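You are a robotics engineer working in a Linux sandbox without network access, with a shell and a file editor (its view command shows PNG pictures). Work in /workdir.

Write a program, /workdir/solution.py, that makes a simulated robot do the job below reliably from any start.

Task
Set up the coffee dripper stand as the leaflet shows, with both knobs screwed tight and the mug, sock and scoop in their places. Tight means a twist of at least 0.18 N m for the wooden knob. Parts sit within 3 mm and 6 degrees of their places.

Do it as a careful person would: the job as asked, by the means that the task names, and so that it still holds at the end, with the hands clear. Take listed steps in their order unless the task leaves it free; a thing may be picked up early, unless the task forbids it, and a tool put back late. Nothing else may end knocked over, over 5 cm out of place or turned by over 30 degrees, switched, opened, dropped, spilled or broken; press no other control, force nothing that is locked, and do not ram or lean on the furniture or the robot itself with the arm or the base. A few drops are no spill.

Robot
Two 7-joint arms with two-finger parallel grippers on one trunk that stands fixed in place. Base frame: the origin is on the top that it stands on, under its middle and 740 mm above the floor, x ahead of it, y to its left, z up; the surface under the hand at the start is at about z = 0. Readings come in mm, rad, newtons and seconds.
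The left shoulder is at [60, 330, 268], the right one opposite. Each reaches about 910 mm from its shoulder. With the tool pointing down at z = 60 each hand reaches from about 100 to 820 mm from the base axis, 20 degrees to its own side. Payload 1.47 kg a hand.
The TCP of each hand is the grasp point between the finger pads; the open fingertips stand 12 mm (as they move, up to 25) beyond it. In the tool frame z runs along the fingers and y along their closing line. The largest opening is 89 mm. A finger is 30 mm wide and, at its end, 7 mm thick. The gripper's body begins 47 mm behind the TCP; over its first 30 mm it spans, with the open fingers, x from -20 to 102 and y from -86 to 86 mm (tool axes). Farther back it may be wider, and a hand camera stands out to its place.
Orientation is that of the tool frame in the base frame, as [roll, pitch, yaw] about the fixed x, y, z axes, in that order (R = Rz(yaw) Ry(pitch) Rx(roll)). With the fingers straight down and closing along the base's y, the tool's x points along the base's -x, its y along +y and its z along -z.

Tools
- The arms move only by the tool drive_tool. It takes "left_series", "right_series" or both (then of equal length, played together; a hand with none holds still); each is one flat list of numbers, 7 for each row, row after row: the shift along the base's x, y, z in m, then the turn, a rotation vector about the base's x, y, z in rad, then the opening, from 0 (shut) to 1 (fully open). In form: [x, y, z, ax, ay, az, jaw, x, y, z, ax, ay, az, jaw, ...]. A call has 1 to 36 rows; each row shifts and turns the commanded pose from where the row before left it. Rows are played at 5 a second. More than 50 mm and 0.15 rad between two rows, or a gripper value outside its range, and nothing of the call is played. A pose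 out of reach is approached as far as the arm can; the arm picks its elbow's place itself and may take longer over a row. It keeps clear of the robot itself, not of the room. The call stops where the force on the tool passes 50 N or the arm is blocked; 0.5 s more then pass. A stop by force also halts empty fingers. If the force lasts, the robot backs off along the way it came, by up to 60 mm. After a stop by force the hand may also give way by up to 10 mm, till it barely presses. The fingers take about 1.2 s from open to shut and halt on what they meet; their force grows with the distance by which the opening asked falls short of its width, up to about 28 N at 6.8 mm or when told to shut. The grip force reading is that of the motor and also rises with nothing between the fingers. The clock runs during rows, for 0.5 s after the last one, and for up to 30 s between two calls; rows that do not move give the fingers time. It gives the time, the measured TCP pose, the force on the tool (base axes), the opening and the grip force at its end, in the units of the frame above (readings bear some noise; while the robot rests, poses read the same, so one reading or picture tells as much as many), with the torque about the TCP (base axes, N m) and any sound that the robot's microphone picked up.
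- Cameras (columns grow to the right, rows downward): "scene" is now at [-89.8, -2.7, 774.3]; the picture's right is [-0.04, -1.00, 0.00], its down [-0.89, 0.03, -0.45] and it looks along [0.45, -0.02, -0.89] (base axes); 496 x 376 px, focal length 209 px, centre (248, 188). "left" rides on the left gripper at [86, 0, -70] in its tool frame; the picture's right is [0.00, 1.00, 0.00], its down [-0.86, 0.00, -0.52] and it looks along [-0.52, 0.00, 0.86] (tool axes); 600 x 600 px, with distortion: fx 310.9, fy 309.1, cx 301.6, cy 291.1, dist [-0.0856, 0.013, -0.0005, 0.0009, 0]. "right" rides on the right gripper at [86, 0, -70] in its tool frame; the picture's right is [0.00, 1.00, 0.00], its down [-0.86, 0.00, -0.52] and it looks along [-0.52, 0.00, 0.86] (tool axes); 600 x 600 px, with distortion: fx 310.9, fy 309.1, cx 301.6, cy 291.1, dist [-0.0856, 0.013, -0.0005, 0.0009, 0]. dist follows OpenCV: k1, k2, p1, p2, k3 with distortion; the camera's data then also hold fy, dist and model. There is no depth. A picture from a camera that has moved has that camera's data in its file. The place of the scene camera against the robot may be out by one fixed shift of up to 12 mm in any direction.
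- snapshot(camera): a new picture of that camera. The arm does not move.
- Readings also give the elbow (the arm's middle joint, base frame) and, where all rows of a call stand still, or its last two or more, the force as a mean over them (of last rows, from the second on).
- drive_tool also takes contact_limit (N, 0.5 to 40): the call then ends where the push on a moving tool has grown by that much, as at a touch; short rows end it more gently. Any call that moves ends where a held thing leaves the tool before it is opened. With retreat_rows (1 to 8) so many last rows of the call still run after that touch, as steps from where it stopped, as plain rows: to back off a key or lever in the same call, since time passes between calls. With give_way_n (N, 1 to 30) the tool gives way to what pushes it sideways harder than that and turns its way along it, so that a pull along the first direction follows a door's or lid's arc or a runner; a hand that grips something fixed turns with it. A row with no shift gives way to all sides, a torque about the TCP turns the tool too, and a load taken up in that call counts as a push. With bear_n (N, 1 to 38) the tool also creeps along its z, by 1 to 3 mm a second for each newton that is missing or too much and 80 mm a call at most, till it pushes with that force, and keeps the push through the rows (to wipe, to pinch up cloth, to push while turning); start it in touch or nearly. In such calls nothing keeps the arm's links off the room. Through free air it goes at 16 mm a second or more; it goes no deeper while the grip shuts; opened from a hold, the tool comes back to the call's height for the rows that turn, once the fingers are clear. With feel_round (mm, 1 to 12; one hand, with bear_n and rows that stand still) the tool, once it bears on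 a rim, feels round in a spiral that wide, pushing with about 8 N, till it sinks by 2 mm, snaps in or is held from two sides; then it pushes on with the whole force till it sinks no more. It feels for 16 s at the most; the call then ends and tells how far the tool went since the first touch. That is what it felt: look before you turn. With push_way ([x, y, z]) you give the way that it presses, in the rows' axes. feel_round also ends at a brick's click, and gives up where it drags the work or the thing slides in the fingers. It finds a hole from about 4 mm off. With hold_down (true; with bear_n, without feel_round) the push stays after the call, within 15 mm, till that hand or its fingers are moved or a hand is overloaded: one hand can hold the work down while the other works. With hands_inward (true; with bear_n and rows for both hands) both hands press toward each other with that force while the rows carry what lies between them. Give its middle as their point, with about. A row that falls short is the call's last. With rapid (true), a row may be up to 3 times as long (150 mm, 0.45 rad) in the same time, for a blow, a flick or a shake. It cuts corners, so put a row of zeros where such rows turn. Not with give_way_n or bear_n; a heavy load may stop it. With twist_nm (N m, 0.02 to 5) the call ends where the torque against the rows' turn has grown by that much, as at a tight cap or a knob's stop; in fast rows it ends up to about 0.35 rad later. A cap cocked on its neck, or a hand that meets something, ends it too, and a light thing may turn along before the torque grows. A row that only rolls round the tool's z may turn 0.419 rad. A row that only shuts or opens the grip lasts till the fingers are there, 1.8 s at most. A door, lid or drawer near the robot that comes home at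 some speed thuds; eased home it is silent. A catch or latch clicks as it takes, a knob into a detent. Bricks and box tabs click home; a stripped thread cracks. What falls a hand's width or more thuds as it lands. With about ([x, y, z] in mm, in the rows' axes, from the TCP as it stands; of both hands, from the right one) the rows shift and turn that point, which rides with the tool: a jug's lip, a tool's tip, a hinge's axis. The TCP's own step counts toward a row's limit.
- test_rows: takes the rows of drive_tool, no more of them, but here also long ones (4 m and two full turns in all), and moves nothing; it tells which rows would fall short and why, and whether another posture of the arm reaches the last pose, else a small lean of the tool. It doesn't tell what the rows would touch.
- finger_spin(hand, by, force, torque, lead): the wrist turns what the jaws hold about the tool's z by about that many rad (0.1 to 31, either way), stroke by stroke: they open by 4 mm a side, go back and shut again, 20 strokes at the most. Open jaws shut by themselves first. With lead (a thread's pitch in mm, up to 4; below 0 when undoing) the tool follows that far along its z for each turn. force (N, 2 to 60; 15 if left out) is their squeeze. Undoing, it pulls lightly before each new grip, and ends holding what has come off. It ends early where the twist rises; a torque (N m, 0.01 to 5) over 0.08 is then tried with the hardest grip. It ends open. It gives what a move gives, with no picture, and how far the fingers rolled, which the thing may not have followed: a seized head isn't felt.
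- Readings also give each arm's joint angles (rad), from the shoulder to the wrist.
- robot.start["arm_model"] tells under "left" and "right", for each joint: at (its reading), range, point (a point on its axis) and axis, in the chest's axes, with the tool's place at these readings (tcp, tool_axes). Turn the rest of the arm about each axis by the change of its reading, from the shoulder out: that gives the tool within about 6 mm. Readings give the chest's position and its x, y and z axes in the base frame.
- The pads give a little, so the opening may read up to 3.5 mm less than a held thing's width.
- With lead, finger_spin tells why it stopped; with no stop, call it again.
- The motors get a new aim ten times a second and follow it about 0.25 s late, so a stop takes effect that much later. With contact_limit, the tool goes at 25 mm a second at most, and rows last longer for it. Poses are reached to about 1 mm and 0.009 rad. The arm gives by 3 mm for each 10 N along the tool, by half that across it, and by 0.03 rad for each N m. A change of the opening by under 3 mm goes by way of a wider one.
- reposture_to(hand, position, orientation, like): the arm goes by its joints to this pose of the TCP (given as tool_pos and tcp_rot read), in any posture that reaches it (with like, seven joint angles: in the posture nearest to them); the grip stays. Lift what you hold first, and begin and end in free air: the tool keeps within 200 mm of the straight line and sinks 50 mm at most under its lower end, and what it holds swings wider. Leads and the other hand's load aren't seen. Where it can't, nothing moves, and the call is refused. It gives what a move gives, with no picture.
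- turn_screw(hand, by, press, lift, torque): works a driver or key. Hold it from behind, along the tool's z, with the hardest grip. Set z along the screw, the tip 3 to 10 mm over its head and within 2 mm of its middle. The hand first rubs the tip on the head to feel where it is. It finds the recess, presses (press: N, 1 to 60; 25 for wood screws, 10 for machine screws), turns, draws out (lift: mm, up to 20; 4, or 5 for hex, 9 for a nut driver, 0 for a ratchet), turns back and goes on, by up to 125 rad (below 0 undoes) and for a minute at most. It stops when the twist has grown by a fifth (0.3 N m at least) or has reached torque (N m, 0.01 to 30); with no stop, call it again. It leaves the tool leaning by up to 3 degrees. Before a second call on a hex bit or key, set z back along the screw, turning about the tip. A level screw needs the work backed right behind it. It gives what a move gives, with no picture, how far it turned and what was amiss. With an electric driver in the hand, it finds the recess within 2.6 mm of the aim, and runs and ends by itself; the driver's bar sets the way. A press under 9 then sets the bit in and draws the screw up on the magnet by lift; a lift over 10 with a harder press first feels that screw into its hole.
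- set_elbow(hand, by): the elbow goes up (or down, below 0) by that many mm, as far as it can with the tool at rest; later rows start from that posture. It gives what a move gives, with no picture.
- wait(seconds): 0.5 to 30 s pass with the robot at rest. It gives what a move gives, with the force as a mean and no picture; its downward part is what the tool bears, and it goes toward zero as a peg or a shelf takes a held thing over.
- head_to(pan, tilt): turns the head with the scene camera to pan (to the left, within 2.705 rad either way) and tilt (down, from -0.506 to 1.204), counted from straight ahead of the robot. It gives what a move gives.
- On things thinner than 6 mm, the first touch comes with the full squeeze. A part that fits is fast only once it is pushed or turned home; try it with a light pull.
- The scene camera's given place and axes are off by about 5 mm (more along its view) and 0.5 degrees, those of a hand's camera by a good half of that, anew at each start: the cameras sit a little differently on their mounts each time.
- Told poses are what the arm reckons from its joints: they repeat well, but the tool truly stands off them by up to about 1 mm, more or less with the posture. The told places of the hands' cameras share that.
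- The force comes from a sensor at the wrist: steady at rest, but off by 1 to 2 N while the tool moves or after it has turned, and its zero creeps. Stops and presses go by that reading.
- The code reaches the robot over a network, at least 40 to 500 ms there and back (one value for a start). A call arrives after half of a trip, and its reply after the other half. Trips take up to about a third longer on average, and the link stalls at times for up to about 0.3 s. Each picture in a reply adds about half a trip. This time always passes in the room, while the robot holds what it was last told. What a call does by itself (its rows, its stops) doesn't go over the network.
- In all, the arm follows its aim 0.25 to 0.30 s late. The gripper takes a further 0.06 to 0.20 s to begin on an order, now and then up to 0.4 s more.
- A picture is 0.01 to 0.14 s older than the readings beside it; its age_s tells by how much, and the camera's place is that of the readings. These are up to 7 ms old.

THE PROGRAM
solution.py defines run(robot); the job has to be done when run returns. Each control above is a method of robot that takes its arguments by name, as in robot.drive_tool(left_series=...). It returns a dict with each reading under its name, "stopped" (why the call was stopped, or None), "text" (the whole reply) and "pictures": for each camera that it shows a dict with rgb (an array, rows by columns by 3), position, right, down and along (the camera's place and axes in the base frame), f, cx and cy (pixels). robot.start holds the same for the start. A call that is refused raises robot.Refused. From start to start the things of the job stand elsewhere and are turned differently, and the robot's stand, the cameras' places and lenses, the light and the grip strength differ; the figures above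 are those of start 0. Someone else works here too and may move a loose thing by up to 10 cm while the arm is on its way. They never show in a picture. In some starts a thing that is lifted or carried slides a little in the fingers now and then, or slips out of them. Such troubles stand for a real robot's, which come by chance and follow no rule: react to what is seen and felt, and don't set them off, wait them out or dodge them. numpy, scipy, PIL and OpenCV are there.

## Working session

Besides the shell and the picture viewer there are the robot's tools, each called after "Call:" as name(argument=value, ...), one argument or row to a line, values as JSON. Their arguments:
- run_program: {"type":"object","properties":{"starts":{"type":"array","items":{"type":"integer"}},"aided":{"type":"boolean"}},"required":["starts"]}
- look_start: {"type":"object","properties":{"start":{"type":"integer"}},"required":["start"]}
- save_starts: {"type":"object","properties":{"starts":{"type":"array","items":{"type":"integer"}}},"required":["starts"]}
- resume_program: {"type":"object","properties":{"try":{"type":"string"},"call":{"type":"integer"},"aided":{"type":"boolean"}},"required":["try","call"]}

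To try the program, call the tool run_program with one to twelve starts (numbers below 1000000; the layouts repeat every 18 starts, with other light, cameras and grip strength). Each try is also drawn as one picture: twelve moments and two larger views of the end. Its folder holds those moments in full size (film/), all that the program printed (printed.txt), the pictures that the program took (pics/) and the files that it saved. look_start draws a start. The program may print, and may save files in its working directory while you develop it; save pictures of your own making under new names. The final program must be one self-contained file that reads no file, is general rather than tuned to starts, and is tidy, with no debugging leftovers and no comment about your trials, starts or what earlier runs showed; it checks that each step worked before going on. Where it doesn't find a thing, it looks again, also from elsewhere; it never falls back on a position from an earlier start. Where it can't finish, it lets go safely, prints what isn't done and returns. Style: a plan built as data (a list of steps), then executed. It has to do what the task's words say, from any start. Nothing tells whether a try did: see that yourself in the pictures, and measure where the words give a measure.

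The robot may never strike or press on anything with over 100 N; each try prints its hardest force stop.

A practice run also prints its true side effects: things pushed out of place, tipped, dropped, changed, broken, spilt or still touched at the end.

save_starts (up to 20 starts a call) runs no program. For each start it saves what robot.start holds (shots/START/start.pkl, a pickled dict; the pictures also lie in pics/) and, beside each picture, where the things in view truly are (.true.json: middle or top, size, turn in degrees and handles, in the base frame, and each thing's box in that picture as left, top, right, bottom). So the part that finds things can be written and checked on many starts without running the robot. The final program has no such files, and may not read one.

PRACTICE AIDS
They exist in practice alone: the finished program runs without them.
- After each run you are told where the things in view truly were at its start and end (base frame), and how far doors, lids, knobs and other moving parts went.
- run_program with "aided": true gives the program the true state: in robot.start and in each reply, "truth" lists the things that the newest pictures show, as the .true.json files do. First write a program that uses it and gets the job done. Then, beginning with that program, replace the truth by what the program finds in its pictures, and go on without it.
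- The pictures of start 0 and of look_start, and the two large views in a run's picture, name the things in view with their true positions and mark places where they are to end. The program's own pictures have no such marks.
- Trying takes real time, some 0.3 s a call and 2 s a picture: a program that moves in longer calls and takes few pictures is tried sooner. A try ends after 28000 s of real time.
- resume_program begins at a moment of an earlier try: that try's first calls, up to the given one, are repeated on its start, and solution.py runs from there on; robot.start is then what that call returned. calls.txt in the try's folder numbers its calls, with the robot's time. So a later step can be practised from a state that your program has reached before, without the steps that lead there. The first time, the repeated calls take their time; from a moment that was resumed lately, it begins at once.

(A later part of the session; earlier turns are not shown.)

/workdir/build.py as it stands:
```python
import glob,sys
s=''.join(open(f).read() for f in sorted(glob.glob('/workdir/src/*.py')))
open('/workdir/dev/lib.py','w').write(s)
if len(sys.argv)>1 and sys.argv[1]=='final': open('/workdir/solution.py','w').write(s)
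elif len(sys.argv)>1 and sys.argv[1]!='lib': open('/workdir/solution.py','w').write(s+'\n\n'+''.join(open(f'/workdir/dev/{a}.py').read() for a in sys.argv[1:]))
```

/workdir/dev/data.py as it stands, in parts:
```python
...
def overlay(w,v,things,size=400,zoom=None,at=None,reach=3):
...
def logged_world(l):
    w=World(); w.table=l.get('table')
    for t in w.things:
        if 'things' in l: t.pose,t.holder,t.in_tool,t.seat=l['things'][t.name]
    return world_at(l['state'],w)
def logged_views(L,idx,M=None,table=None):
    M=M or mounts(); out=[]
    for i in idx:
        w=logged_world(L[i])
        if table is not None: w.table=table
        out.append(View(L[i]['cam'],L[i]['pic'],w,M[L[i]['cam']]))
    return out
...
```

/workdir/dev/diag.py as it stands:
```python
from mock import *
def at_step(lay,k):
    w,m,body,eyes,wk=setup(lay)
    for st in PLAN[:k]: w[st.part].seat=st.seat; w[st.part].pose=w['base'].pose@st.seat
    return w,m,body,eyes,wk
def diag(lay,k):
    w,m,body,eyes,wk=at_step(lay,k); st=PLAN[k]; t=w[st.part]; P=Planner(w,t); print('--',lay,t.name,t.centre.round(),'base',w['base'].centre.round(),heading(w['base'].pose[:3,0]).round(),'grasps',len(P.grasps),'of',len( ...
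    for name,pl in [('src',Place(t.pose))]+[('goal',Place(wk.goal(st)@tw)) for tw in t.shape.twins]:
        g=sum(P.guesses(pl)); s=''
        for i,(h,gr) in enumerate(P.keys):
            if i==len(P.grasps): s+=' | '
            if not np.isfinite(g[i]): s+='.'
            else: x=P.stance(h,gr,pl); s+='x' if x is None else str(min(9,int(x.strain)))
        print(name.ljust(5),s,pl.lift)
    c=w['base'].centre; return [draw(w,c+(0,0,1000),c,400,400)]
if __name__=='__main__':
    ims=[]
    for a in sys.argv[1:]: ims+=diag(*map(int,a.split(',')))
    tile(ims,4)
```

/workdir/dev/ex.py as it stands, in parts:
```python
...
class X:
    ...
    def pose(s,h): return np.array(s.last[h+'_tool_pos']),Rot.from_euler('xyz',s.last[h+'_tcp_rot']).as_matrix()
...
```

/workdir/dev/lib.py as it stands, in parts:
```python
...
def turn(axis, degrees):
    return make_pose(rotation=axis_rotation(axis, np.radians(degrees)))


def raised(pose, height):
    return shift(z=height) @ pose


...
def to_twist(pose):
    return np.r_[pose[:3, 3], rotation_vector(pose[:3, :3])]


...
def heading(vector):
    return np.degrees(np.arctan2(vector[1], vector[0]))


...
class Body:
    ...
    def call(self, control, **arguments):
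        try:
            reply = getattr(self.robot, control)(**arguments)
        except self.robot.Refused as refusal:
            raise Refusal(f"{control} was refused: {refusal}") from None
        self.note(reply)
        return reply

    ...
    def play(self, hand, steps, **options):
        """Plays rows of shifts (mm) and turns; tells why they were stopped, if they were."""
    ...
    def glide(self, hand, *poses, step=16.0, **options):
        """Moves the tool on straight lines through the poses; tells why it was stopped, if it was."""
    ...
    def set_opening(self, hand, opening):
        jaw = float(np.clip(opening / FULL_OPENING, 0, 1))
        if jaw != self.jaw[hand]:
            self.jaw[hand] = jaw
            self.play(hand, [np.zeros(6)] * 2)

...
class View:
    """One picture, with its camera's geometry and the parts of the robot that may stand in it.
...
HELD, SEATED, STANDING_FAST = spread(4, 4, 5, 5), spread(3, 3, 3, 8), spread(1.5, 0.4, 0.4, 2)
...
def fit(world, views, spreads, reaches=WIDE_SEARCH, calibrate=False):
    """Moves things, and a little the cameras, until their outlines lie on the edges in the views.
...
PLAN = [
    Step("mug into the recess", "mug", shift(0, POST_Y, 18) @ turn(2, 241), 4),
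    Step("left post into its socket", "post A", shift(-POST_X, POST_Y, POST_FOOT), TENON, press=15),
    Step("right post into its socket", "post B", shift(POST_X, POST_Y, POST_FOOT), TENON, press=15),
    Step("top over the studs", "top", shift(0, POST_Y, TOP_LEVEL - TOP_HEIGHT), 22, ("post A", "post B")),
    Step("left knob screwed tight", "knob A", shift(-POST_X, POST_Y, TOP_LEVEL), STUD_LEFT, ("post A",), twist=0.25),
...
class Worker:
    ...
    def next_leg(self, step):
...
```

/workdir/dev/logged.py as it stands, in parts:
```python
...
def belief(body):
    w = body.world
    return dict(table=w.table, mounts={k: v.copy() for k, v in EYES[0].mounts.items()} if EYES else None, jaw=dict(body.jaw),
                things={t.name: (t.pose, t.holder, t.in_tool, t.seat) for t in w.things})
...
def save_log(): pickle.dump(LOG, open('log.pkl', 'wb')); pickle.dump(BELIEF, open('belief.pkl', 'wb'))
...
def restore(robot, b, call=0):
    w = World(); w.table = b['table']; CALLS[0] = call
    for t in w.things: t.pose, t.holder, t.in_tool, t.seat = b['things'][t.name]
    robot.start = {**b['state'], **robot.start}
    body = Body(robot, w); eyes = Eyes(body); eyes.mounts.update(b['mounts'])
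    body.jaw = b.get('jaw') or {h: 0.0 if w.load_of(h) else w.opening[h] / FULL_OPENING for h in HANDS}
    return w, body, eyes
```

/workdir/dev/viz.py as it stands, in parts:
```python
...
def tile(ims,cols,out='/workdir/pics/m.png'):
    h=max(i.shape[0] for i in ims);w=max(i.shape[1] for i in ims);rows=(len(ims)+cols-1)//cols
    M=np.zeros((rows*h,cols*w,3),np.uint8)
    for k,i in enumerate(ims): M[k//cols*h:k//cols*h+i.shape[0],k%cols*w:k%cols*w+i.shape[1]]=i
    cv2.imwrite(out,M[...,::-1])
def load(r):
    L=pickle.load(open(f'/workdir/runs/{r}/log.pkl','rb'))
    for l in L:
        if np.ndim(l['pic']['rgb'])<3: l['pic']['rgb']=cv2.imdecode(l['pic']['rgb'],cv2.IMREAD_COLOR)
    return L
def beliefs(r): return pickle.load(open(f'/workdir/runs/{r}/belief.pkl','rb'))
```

```bash
cd /workdir; tail -3 runs/013_start6/calls.txt; cat > dev/r_screw.py <<'EOF'
def run(robot):
    B = pickle.load(open('/workdir/runs/013_start6/belief.pkl', 'rb'))
    w, body, eyes = restore(robot, B[max(B)], 252); hand = 'right'; w['knob A'].holder = None
    def rd(tag, st=None):
        r = body.readings
        print(tag, np.array(r[hand + '_tool_pos']), 'yaw %.2f' % r[hand + '_tcp_rot'][2], 'F', r[hand + '_force'], 'T', r[hand + '_torque'], 'o', r[hand + '_opening'], 'STOP' if st else '', end=' ')
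        t = body.call('snapshot', camera='left')['truth']
        print(*['%s %s %.0f' % (x['name'][-4:], np.int_(x['centre']), x['yaw']) for x in t if ('knob' in x['name'] and x['centre'][2] > 100) or 'base' in x['name'] or 'top' in x['name']])
    try:
        def roll(a, rate=0.4, **o):
            n = int(abs(a) / rate) + 1
            return body.play(hand, [np.r_[0, 0, 0, 0, 0, -a / n]] * n + [np.zeros(6)], **o)
        body.glide(hand, raised(w.tool[hand], 4.5)); roll(-0.8); rd('open'); body.set_opening(hand, 0); rd('shut')
        for k in range(9):
            st = roll(0.07, 0.03, twist_nm=0.2); rd('turn%d' % k, st)
            if body.readings[hand + '_torque'][2] < -0.45: break
        body.set_opening(hand, 38); rd('open')
        body.set_opening(hand, 0); body.play(hand, [np.zeros(6)] * 5, bear_n=10); rd('press')
        for k in range(6):
            st = roll(0.07, 0.03, twist_nm=0.2, bear_n=10); rd('turn%d' % k, st)
            if body.readings[hand + '_torque'][2] < -0.4: break
        body.set_opening(hand, 38); rd('open')
        body.set_opening(hand, 0)
        for k in range(8):
            st = roll(-0.07, 0.03, twist_nm=0.3); rd('undo%d' % k, st)
    except Exception:
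        traceback.print_exc()
    save_log()
EOF
python3 build.py logged r_screw
```

```text
250 498.2 s snapshot
251 499.8 s drive_tool
252 499.9 s snapshot
```

Call:
resume_program(
  try="013_start6",
  call=252,
  aided=true,
)

```text
start 6: the program ran to its end; ended at 549 s after 59 calls; force stops 0; side effects: ch knob0 is still touched; picture: runs/014_start6/film.png
truly, at the start (base frame, mm): dripper base middle [334.0, 93.0, 11.0], turned 41.0 degrees; dripper post middle [288.0, -93.0, 10.0], turned 36.0 degrees; dripper post middle [203.0, -112.0, 10.0], turned 47.0 degrees; dripper top middle [600.0, 346.0, 7.0], turned -139.0 degrees; enamel mug middle [200.0, -222.0, 33.0], turned -142.0 degrees; cotton coffee sock middle [71.0, 97.0, 15.0], turned -123.0 degrees; coffee scoop middle [752.0, 321.0, 9.0], turned -132.0 degrees; wooden knob middle [281.0, 210.0, 13.0], turned -2.0 degrees; wooden knob middle [537.0, 72.0, 13.0], turned -14.0 degrees; scoop block middle [679.0, 283.0, 13.0], turned 45.0 degrees; leaflet middle [330.0, 557.0, 133.0], turned 36.0 degrees
truly, at the end (base frame, mm): dripper base middle [335.0, 93.0, 11.0], turned 41.0 degrees; dripper post middle [279.0, 52.0, 118.0], turned -46.0 degrees; dripper post middle [378.0, 146.0, 119.0], turned 131.0 degrees; dripper top middle [325.0, 102.0, 214.0], turned 46.0 degrees; enamel mug middle [334.0, 86.0, 51.0], turned -77.0 degrees; cotton coffee sock middle [71.0, 97.0, 15.0], turned -123.0 degrees; wooden knob middle [277.0, 54.0, 234.0], turned 36.0 degrees; wooden knob middle [537.0, 72.0, 13.0], turned -14.0 degrees; clay beaker middle [64.0, -106.0, 46.0], turned 45.0 degrees
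.9  base [335  92  11] 41  top [331  96 214] 42 knob [280  51 233] 30
press [276.6  51.7 251.1] yaw 0.77 F [-3.4, -3.3, 8.8] T [-0.01, 0.05, 0.02] o 27.1  base [335  92  11] 41  top [330  98 214] 42 knob [278  54 234] 30
turn0 [276.1  51.9 251.3] yaw 0.75 F [-0.2, -0.6, 0.9] T [-0.01, -0.05, 0.06] o 27.1 STOP base [335  92  11] 41  top [330  98 214] 41 knob [278  54 234] 29
turn1 [275.5  52.6 251. ] yaw 0.73 F [0.2, -0.8, 1.0] T [0.02, 0.04, 0.04] o 27.1 STOP base [335  92  11] 41  top [330  98 214] 41 knob [277  54 234] 29
turn2 [275.1  53.4 250.6] yaw 0.72 F [-0.2, 0.1, 0.3] T [0.07, 0.04, 0.04] o 27.1 STOP base [335  92  11] 41  top [329  99 214] 41 knob [277  55 234] 29
turn3 [275.7  53.8 250.2] yaw 0.66 F [-0.2, -0.8, 0.4] T [-0.02, 0.01, 0.12] o 27.6 STOP base [335  92  11] 41  top [330  98 214] 40 knob [277  55 234] 28
turn4 [276.   54.4 249.4] yaw 0.60 F [-3.6, -3.9, 11.0] T [-0.13, 0.03, 0.18] o 27.6  base [335  92  11] 41  top [330  98 214] 40 knob [277  55 234] 28
turn5 [275.8  55.3 248.8] yaw 0.53 F [-0.7, -1.6, 9.6] T [-0.13, 0.01, 0.18] o 28.1  base [335  92  11] 41  top [330  98 214] 40 knob [277  55 234] 27
open [275.8  55.2 248.8] yaw 0.54 F [0.0, 0.0, 0.2] T [0.0, -0.01, 0.0] o 37.9  base [335  92  11] 41  top [331  97 214] 42 knob [280  52 233] 30
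undo0 [275.9  54.2 248.9] yaw 0.58 F [-1.3, -2.0, 7.8] T [-0.05, 0.05, -0.09] o 28.1  base [335  92  11] 41  top [326 102 214] 45 knob [277  55 234] 32
undo1 [275.9  54.6 248.5] yaw 0.66 F [-1.1, -1.5, 7.2] T [-0.04, -0.01, -0.07] o 27.6  base [335  92  11] 41  top [326 102 214] 45 knob [276  55 234] 32
undo2 [276.1  55.  248. ] yaw 0.73 F [-0.7, -1.1, 7.1] T [-0.04, -0.04, -0.04] o 27.6  base [335  92  11] 41  top [326 102 214] 45 knob [276  55 234] 32
undo3 [276.3  54.9 247.8] yaw 0.80 F [0.2, -1.2, 5.3] T [0.01, 0.01, -0.1] o 27.1  base [335  92  11] 41  top [326 102 214] 45 knob [276  55 234] 32
undo4 [276.9  54.4 247.7] yaw 0.87 F [0.1, -1.3, 5.2] T [-0.02, 0.06, -0.12] o 26.9  base [335  92  11] 41  top [326 102 214] 45 knob [277  54 234] 33
undo5 [276.6  54.6 247.5] yaw 0.93 F [-0.3, -1.9, 6.0] T [-0.08, -0.01, -0.17] o 27.1  base [335  92  11] 41  top [325 102 214] 46 knob [276  54 234] 34
undo6 [276.9  53.9 247.5] yaw 0.96 F [0.0, -1.9, 6.0] T [-0.06, 0.03, -0.29] o 27.1  base [335  93  11] 41  top [325 102 214] 46 knob [277  54 234] 36
undo7 [276.8  54.1 247.5] yaw 0.97 F [0.5, -1.9, 5.9] T [-0.03, 0.09, -0.23] o 27.1  base [335  93  11] 41  top [325 102 214] 46 knob [277  54 234] 36
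```

```bash
cd /workdir; cat runs/014*/printed.txt | cut -c1-220 | head -12
```

```text
open [277.2  50.4 250.7] yaw 0.97 F [0.2, -0.2, 0.0] T [0.03, 0.01, -0.01] o 38.4  base [335  92  11] 42  top [332  96 214] 42 knob [281  51 233] 40
shut [277.2  50.7 251.1] yaw 0.97 F [0.4, -0.1, 0.2] T [0.02, 0.01, -0.01] o 26.9  base [335  92  11] 42  top [330  98 214] 42 knob [279  53 234] 40
turn0 [276.9  50.7 251.1] yaw 0.93 F [0.2, 0.1, 0.3] T [-0.03, -0.03, 0.02] o 26.9 STOP base [335  92  11] 42  top [330  97 214] 41 knob [278  53 234] 37
turn1 [276.9  50.8 251.1] yaw 0.91 F [0.3, -0.2, -0.2] T [0.02, -0.01, 0.06] o 26.9 STOP base [335  92  11] 42  top [331  97 214] 41 knob [278  53 234] 36
turn2 [276.9  50.8 251.1] yaw 0.88 F [0.8, 0.1, -0.1] T [-0.03, 0.06, 0.05] o 26.9 STOP base [335  92  11] 42  top [331  97 214] 41 knob [278  53 234] 34
turn3 [276.7  50.9 251.1] yaw 0.86 F [0.1, 0.0, 0.1] T [-0.03, -0.03, 0.03] o 26.9 STOP base [335  92  11] 42  top [330  97 214] 41 knob [278  53 234] 33
turn4 [276.7  51.  251.1] yaw 0.83 F [0.3, 0.0, 0.1] T [0.0, 0.01, 0.08] o 26.9 STOP base [335  92  11] 42  top [331  97 214] 41 knob [278  53 234] 32
turn5 [276.7  51.  251. ] yaw 0.82 F [0.7, 0.2, 0.1] T [-0.04, 0.01, 0.05] o 26.9 STOP base [335  92  11] 42  top [331  97 214] 41 knob [278  53 234] 31
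turn6 [276.6  51.3 251. ] yaw 0.80 F [0.3, -0.5, 0.3] T [-0.03, 0.01, 0.09] o 26.9 STOP base [335  92  11] 42  top [331  97 214] 41 knob [278  53 234] 30
turn7 [276.6  51.4 251. ] yaw 0.78 F [0.1, -0.1, 0.1] T [-0.03, -0.01, 0.09] o 26.9 STOP base [335  92  11] 42  top [331  97 214] 41 knob [278  53 234] 29
turn8 [276.5  51.5 251. ] yaw 0.77 F [0.5, 0.1, 0.2] T [0.01, -0.01, 0.09] o 26.9 STOP base [335  92  11] 41  top [331  97 214] 41 knob [278  53 234] 29
open [276.4  51.5 251. ] yaw 0.77 F [0.2, -0.2, 0.1] T [0.03, 0.02, 0.0] o 37.9  base [335  92  11] 41  top [331  96 214] 42 knob [280  51 233] 30
```

```bash
cd /workdir/dev; cat > t.py <<'EOF'
from data import *
B=beliefs('014_start6')
for k in sorted(B):
    if k-1 in B and B[k-1]['next'][0]=='drive_tool':
        s=B[k]['state']; print(k,s['clock'],s['right_gripper_force'],s['right_opening'],s['right_torque'][2],s['stopped'], [l for l in s['text'].split('\n') if not l.startswith(('left_','right_','chest','head','clock','stopped','right joints'))])
EOF
python3 t.py | cut -c1-250; grep -n "gripper_force" ../runs/012_start8/printed.txt | head -3
```

```text
253 500.8 0.0 38.4 0.0 None []
254 502.1 0.1 38.4 -0.01 None ['right hand out of reach, approached as far as the arm can: row 3 (row 3: the arm would meet the other arm; short by 0.0 mm and 0.052 rad)']
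256 503.9 28.0 26.9 -0.01 None []
258 505.4 28.0 26.9 0.02 stopped in row 4 (right hand): the torque grew by the amount asked; the commanded pose is now the measured one []
260 506.8 28.1 26.9 0.06 stopped in row 4 (right hand): the torque grew by the amount asked; the commanded pose is now the measured one []
262 508.2 28.1 26.9 0.05 stopped in row 3 (right hand): the torque grew by the amount asked; the commanded pose is now the measured one []
264 509.5 27.9 26.9 0.03 stopped in row 3 (right hand): the torque grew by the amount asked; the commanded pose is now the measured one []
266 510.9 27.9 26.9 0.08 stopped in row 3 (right hand): the torque grew by the amount asked; the commanded pose is now the measured one []
268 512.2 28.2 26.9 0.05 stopped in row 3 (right hand): the torque grew by the amount asked; the commanded pose is now the measured one []
270 513.6 28.3 26.9 0.09 stopped in row 3 (right hand): the torque grew by the amount asked; the commanded pose is now the measured one []
272 514.9 28.1 26.9 0.09 stopped in row 3 (right hand): the torque grew by the amount asked; the commanded pose is now the measured one []
274 516.2 28.0 26.9 0.09 stopped in row 3 (right hand): the torque grew by the amount asked; the commanded pose is now the measured one []
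276 518.3 0.1 37.9 0.0 None []
278 519.9 28.1 27.1 -0.01 None []
279 521.6 27.6 27.1 0.02 None []
281 522.9 28.5 27.1 0.06 stopped in row 3 (right hand): the torque grew by the amount asked; the commanded pose is now the measured one []
283 524.2 28.2 27.1 0.04 stopped in row 3 (right hand): the torque grew by the amount asked; the commanded pose is now the measured one []
285 525.6 27.9 27.1 0.04 stopped in row 3 (right hand): the torque grew by the amount asked; the commanded pose is now the measured one []
287 527.2 27.8 27.6 0.12 stopped in row 4 (right hand): the torque grew by the amount asked; the commanded pose is now the measured one []
289 529.6 27.7 27.6 0.18 None []
291 531.3 27.7 28.1 0.18 None []
293 533.2 0.0 37.9 0.0 None []
295 535.0 28.0 28.1 0.0 None []
296 536.5 27.5 28.1 -0.09 None []
298 538.1 28.0 27.6 -0.07 None []
300 539.8 28.3 27.6 -0.04 None []
302 541.5 27.2 27.1 -0.1 None []
304 543.5 27.5 26.9 -0.12 None []
306 545.5 28.0 27.1 -0.17 None []
308 547.2 27.6 27.1 -0.29 None []
310 548.9 27.9 27.1 -0.23 None []
59:left_gripper_force: 0.0
68:right_gripper_force: 0.2
83:left_gripper_force: 0.1
```

```bash
cd /workdir/dev; cat > t.py <<'EOF'
from data import *
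L=load('012_start6'); ims=[]
for i in (7,8,9,50,52):
    w=logged_world(L[i]); w2=logged_world(L[-1]); v=View(L[i]['cam'],L[i]['pic'],w,L[i]['mounts'][L[i]['cam']])
    ims.append(overlay(w2,v,[w2['sock']],400,2.0,(71,97,15)))
for i in range(30,36):
    w=logged_world(L[i]); print(i,L[i]['cam'],L[i]['state']['clock'],w['top'].centre,heading(w['top'].pose[:3,0]),w['top'].holder,[(t['centre'],t['yaw']) for t in L[i]['truth'] if 'top' in t['name']])
for i in (31,32,33):
    w=logged_world(L[i+1]); w2=logged_world(L[i]); v=View(L[i]['cam'],L[i]['pic'],w2,L[i]['mounts'][L[i]['cam']]); ims.append(overlay(w,v,[w['top']],400))
tile(ims,4)
EOF
python3 t.py
```

```text
30 right 231.8 [604.81 350.58   7.05] 41.123399182365716 None [([600.0, 346.0, 7.0], -139.0)]
31 left 250.3 [604.81 350.58   7.05] 41.123399182365716 None [([600.0, 346.0, 7.0], -139.0)]
32 left 254.5 [600.35 345.66   7.09] 41.122710482562624 None [([600.0, 346.0, 7.0], -139.0)]
33 left 268.0 [599.93 344.55   7.12] 41.03704606416994 None [([648.0, 430.0, 7.0], -137.0)]
34 left 270.9 [648.42 429.73   7.  ] 43.073308076877765 None [([648.0, 430.0, 7.0], -137.0)]
35 left 276.3 [648.23 430.5    7.07] 43.221498385051035 None [([648.0, 430.0, 7.0], -137.0)]
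```

View /workdir/pics/m.png

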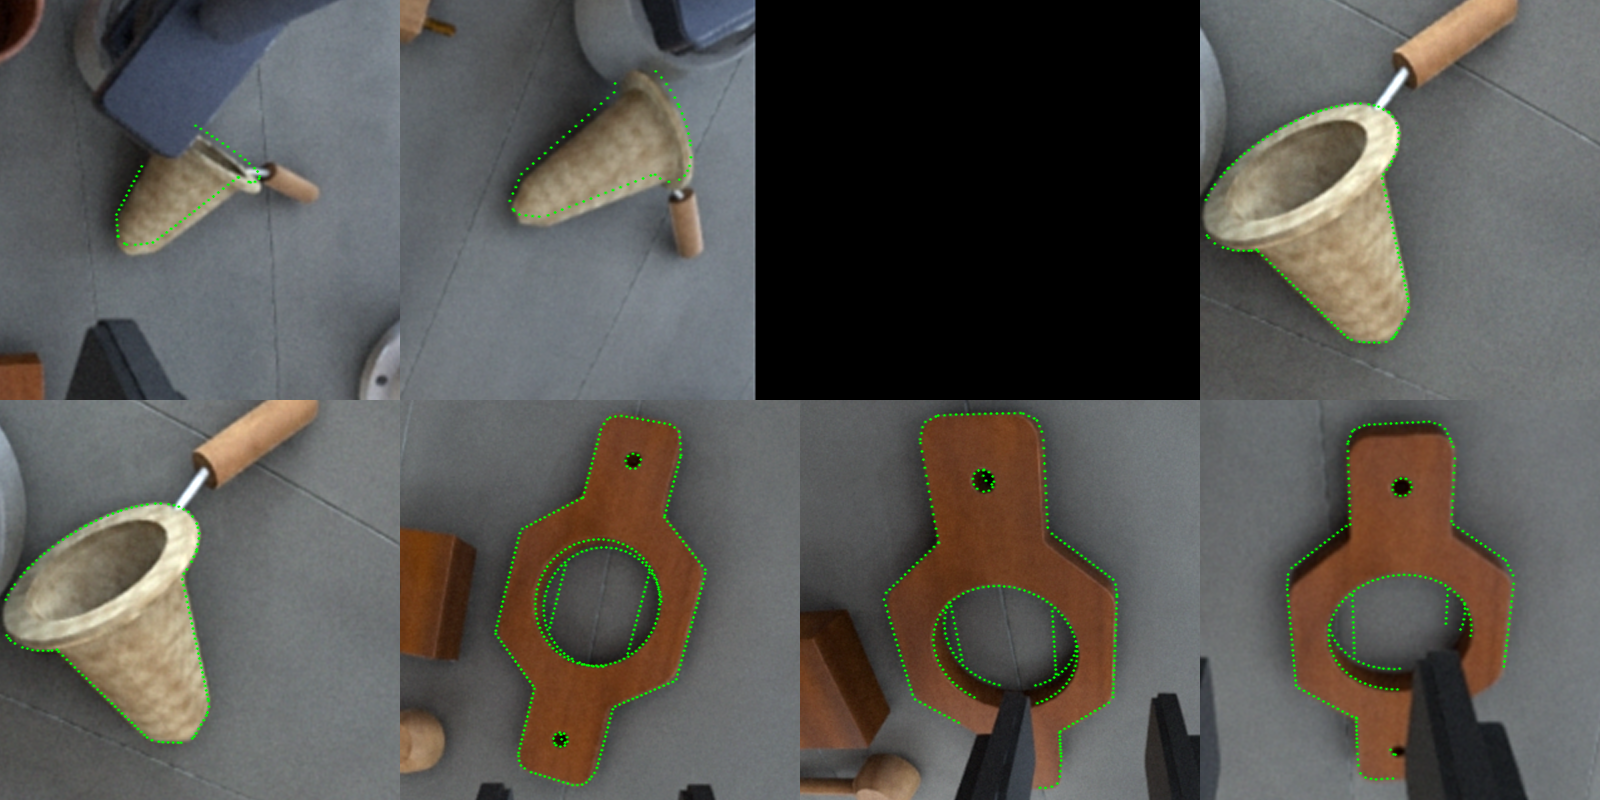

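```bash
cd /workdir/dev; export OMP_NUM_THREADS=1 OPENBLAS_NUM_THREADS=1; cat > feas.py <<'EOF'
from diag import *
_c=lib.cheapest_legs; last=[None]
def spy(costs,kc,finals,**k):
    r=_c(costs,kc,finals,**k); last[0]=r and (len(r),sum(costs[s,key]+costs[e,key]+kc[key] for s,key,e in r)-3*len(r)); return r
lib.cheapest_legs=spy
for lay in map(int,sys.argv[1:]):
    out=[]
    for k,st in enumerate(PLAN):
        w,m,body,eyes,wk=at_step(lay,k) if k==0 else (w,m,body,eyes,wk)
        if w[st.part].pose is None: out.append(st.part+':-'); continue
        t=time.time()
        try: leg=wk.next_leg(st); r='%s%d(%.0f)'%(leg.hand[0],*last[0])
        except Trouble: r='NONE'
        out.append('%s:%s%s'%(st.part,r,' %.0fs'%(time.time()-t) if time.time()-t>3 else ''))
        w[st.part].seat=st.seat; w[st.part].pose=w['base'].pose@st.seat
    print(lay,'  '.join(out),flush=True)
EOF
(python3 feas.py 0 1 2 3 4 5 6 7 8 > /tmp/f1 2>&1 &) ; python3 feas.py 9 10 11 12 13 14 15 16 17 > /tmp/f2 2>&1; sleep 20; cat /tmp/f1 /tmp/f2
```

```text
0 mug:l1(3)  post A:l1(2)  post B:l1(3)  top:l1(1)  knob A:r1(2)  knob B:r1(1)  sock:l1(3)  scoop:NONE
1 mug:r1(1)  post A:l1(1)  post B:NONE  top:l1(2)  knob A:l1(2)  knob B:r1(1)  sock:l1(2)  scoop:NONE
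2 mug:l1(1)  post A:l1(1)  post B:r1(6)  top:l1(1)  knob A:l1(2)  knob B:l1(1)  sock:l1(2)  scoop:NONE
3 mug:l1(1)  post A:l1(2)  post B:r1(2)  top:l1(1)  knob A:l1(2)  knob B:l1(2)  sock:r2(4)  scoop:NONE
4 mug:r1(0)  post A:l1(2)  post B:l1(1)  top:l1(1)  knob A:l1(1)  knob B:l1(1)  sock:l1(1)  scoop:l3(13) 3s
5 mug:r1(1)  post A:l1(3)  post B:NONE  top:r1(1)  knob A:l1(2)  knob B:r1(2)  sock:l1(2)  scoop:NONE
6 mug:l1(1)  post A:l1(2)  post B:l1(1)  top:l1(1)  knob A:r1(2)  knob B:l1(2)  sock:l1(3)  scoop:l2(6)
7 mug:r1(0)  post A:l1(1)  post B:NONE  top:l1(2)  knob A:r1(2)  knob B:l1(3)  sock:l1(1)  scoop:NONE
8 mug:l1(1)  post A:l1(1)  post B:l1(1)  top:l1(1)  knob A:l1(1)  knob B:l1(1)  sock:l1(1)  scoop:l3(8)
9 mug:l1(1)  post A:r1(2)  post B:NONE  top:l1(1)  knob A:l1(1)  knob B:l1(2)  sock:l1(1)  scoop:NONE
10 mug:l1(1)  post A:l1(2)  post B:l1(2)  top:l1(1)  knob A:l1(2)  knob B:l1(2)  sock:r1(2)  scoop:l3(6)
11 mug:l1(0)  post A:l1(2)  post B:l1(1)  top:l1(1)  knob A:l1(2)  knob B:l1(1)  sock:r1(2)  scoop:NONE
12 mug:r1(1)  post A:l1(2)  post B:l1(2)  top:l1(3)  knob A:r1(1)  knob B:l1(2)  sock:l1(1)  scoop:l2(6)
13 mug:l1(1)  post A:l1(2)  post B:l1(1)  top:l1(1)  knob A:l1(1)  knob B:l1(2)  sock:l1(1)  scoop:r2(7)
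14 mug:r1(0)  post A:l1(2)  post B:l1(1)  top:r1(2)  knob A:r1(2)  knob B:r1(1)  sock:l1(1)  scoop:l3(11)
15 mug:r1(1)  post A:l1(1)  post B:l1(1)  top:r1(2)  knob A:r1(1)  knob B:l1(3)  sock:l1(2)  scoop:r3(9)
16 mug:l1(2)  post A:l1(2)  post B:l1(3)  top:l1(1)  knob A:r1(1)  knob B:l1(1)  sock:l1(1)  scoop:l2(6)
17 mug:r1(1)  post A:r1(2)  post B:l1(1)  top:l1(1)  knob A:l1(1)  knob B:r1(1)  sock:l1(4)  scoop:NONE
```

```bash
cd /workdir/dev; export OMP_NUM_THREADS=1 OPENBLAS_NUM_THREADS=1; sed -i 's/    for name,pl in \[(.src.,Place(t.pose))\]+\[(.goal.,Place(wk.goal(st)@tw)) for tw in t.shape.twins\]:/    for name,pl in [("src",Place(t.pose))]+[("goal",Place(wk.goal(st)@tw)) for tw in t.shape.twins[:1]]:/' diag.py; python3 diag.py 1,2 5,2 7,2 9,2 1,7 2,7 3,7 17,7 | sed -E 's/\.{6,}/~/g'
```

```text
-- 1 post B [128. -25.  10.] base [221. 163.  11.] -123.0 grasps 192 of 200
src   ~00~1~00~0~00~ | ~11~1~11~1~11~ 130.0
goal  ~xxxxxx5..xxxxxxxx.x.xxxxxx..xxxxxx22.x.x.xxxx~210.....2.100~3~10000~0000000..00000000.x.000000..00000000.x.1.0000.. | ~2222300..22222100.x.322310..22221200.x.x.2331~110.....3.100~1~21100~0000000..00000000.x.000000..00000000.x.1.0000.. 45.0
-- 5 post B [ 140. -119.   10.] base [189. 184.  11.] 144.0 grasps 192 of 200
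src   ~0.0.....000~00000.x..000~0000001..00~ | ~1.1.....111~11112.1..121~1111221..12~ 100.0
goal  ~xx~xx~x~xx~x.. | ~xx~xx~x~xx~x.. 45.0
-- 7 post B [189. -91.  10.] base [216. 179.  11.] 150.0 grasps 192 of 200
src   ~11~00.....00~0000...00~ | ~11~22.....11~2111...11~ 25.0
goal  ~x00~xx00~x1~xx00~x... | ~x11~xx11~xx~xx11~x... 45.0
-- 9 post B [151. -41.  10.] base [376.  59.  11.] -160.0 grasps 192 of 200
src   ~00~ | ~11~ 130.0
goal  ~xxxxx11..xxxx2x11.x.xxxxx1..xxxx2x00.x.x.x221....230000....220000....24000..xx220000~000...xxx0000..xxxx0000.x.xxx000..xxxx0000.x.x.x000.. | ~x110000..xx020000.x.x11000..xx010000.x.x.1000....120001....110000....22110..33110000~111...1001000..01000000.x.111100..00000000.x.2.1101.. 45.0
-- 1 scoop [536. 105.   9.] base [221. 163.  11.] -123.0 grasps 76 of 76
src   ~00000000000..4~ | ~0000xx00..0~ 25.0
goal  x...xx..xx...4~x.x.2.1~ | 3...33..22...1~3.2.2.3~ 45.0
-- 2 scoop [545.   7.   9.] base [260. 119.  11.] -124.0 grasps 76 of 76
src   ~00000111xxx~ | ~0000000000x..0~ 25.0
goal  x...xx..xx...x~x.x~ | 2...12..00...0~1.3~ 45.0
-- 3 scoop [350. 222.   9.] base [431.  90.  11.] 42.0 grasps 76 of 76
src   ~11110011001..0~ | ~00000100..0~ 25.0
goal  ~x~x.x~x.x.1~ | 0...00..00...1~1.1.0.0~ 45.0
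-- 17 scoop [675. 441.   9.] base [341. 126.  11.] 171.0 grasps 76 of 76
src   ~00000000000..x~ | ~ 25.0
goal  x...x2..10...1~1.1.x.2...x.....x.x~ | ~3.2~ 45.0
```

View /workdir/pics/m.png

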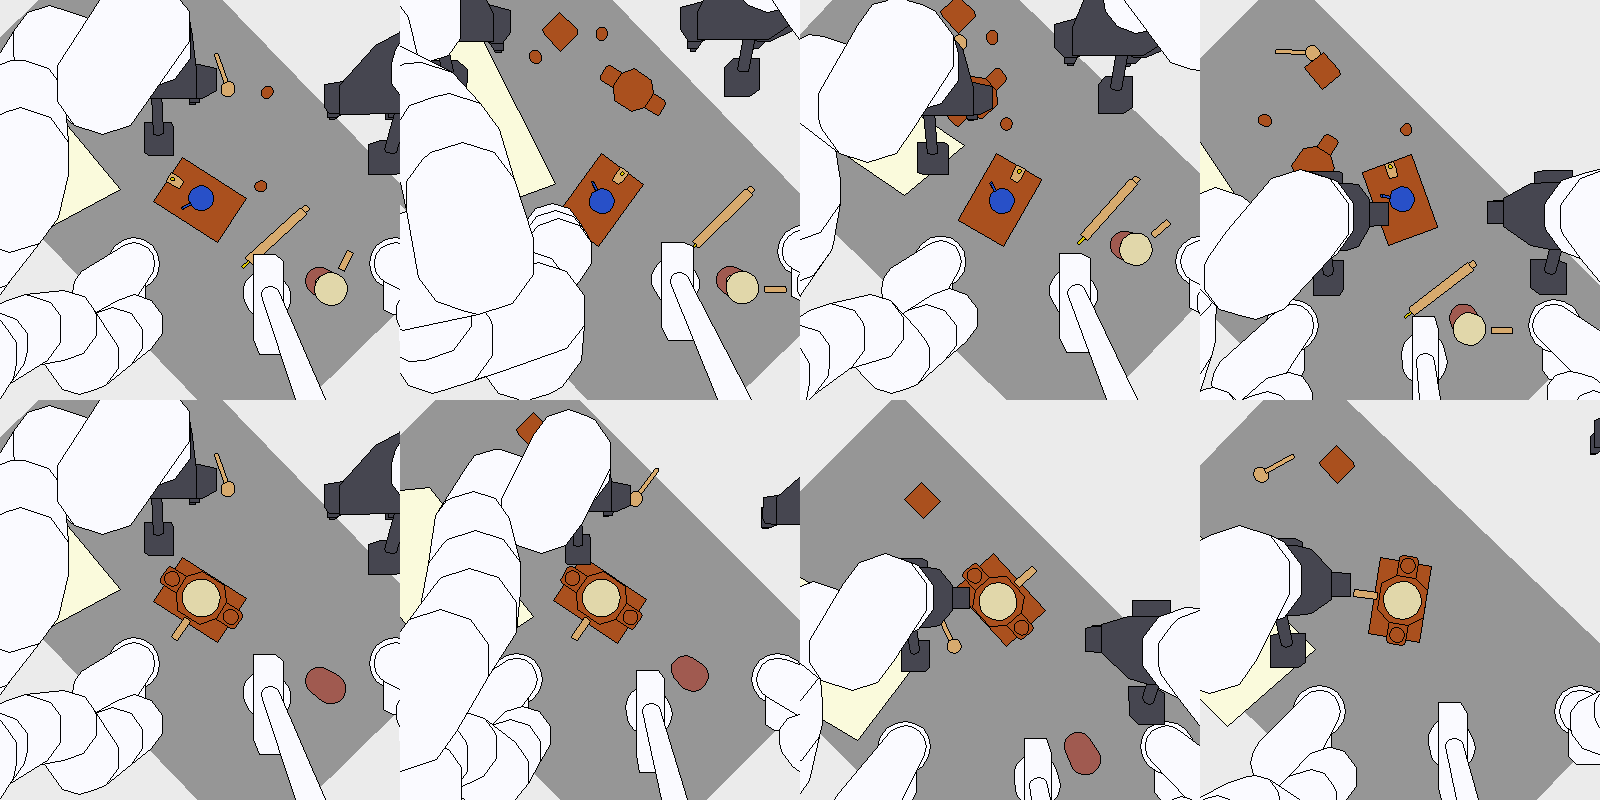

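```bash
cd /workdir/dev; cat > t.py <<'EOF'
from data import *
ims=[]
for run,i0 in (('012_start8',38),('012_start8',43),('012_start6',41)):
    L=load(run); M=L[i0]['mounts']; w=logged_world(L[i0+2]); k=[t for t in w.things if t.holder][0]
    V=logged_views(L,range(i0,i0+3),M); post=w['post A' if k.name=='knob A' else 'post B']
    print(fit(w,V,{k:HELD,w['base']:STANDING_FAST,post:STANDING_FAST})[k], to_twist(k.in_tool@turn(0,180))*(1,1,1,57,57,57))
    for v in V: ims.append(overlay(w,v,[k,post],330,4.0 if v.camera!=k.holder else 2.5,k.centre-(0,0,8)))
    L=load('012_start6'); w=logged_world(L[31]); v=logged_views(L,[31],L[31]['mounts'])[0]; ims.append(overlay(w,v,[w['block']],330,2.5,w['block'].centre))
tile(ims,4)
EOF
python3 t.py
```

```text
(np.float64(0.37142857142857144), np.int64(70)) [ 3.36  0.8  32.02  0.66  2.4  89.57]
(np.float64(0.673469387755102), np.int64(49)) [-0.14  1.14 29.79 -1.79 -0.18 89.61]
(np.float64(0.9473684210526315), np.int64(57)) [ 2.08  0.39 28.91  0.44 -0.62  1.28]
```

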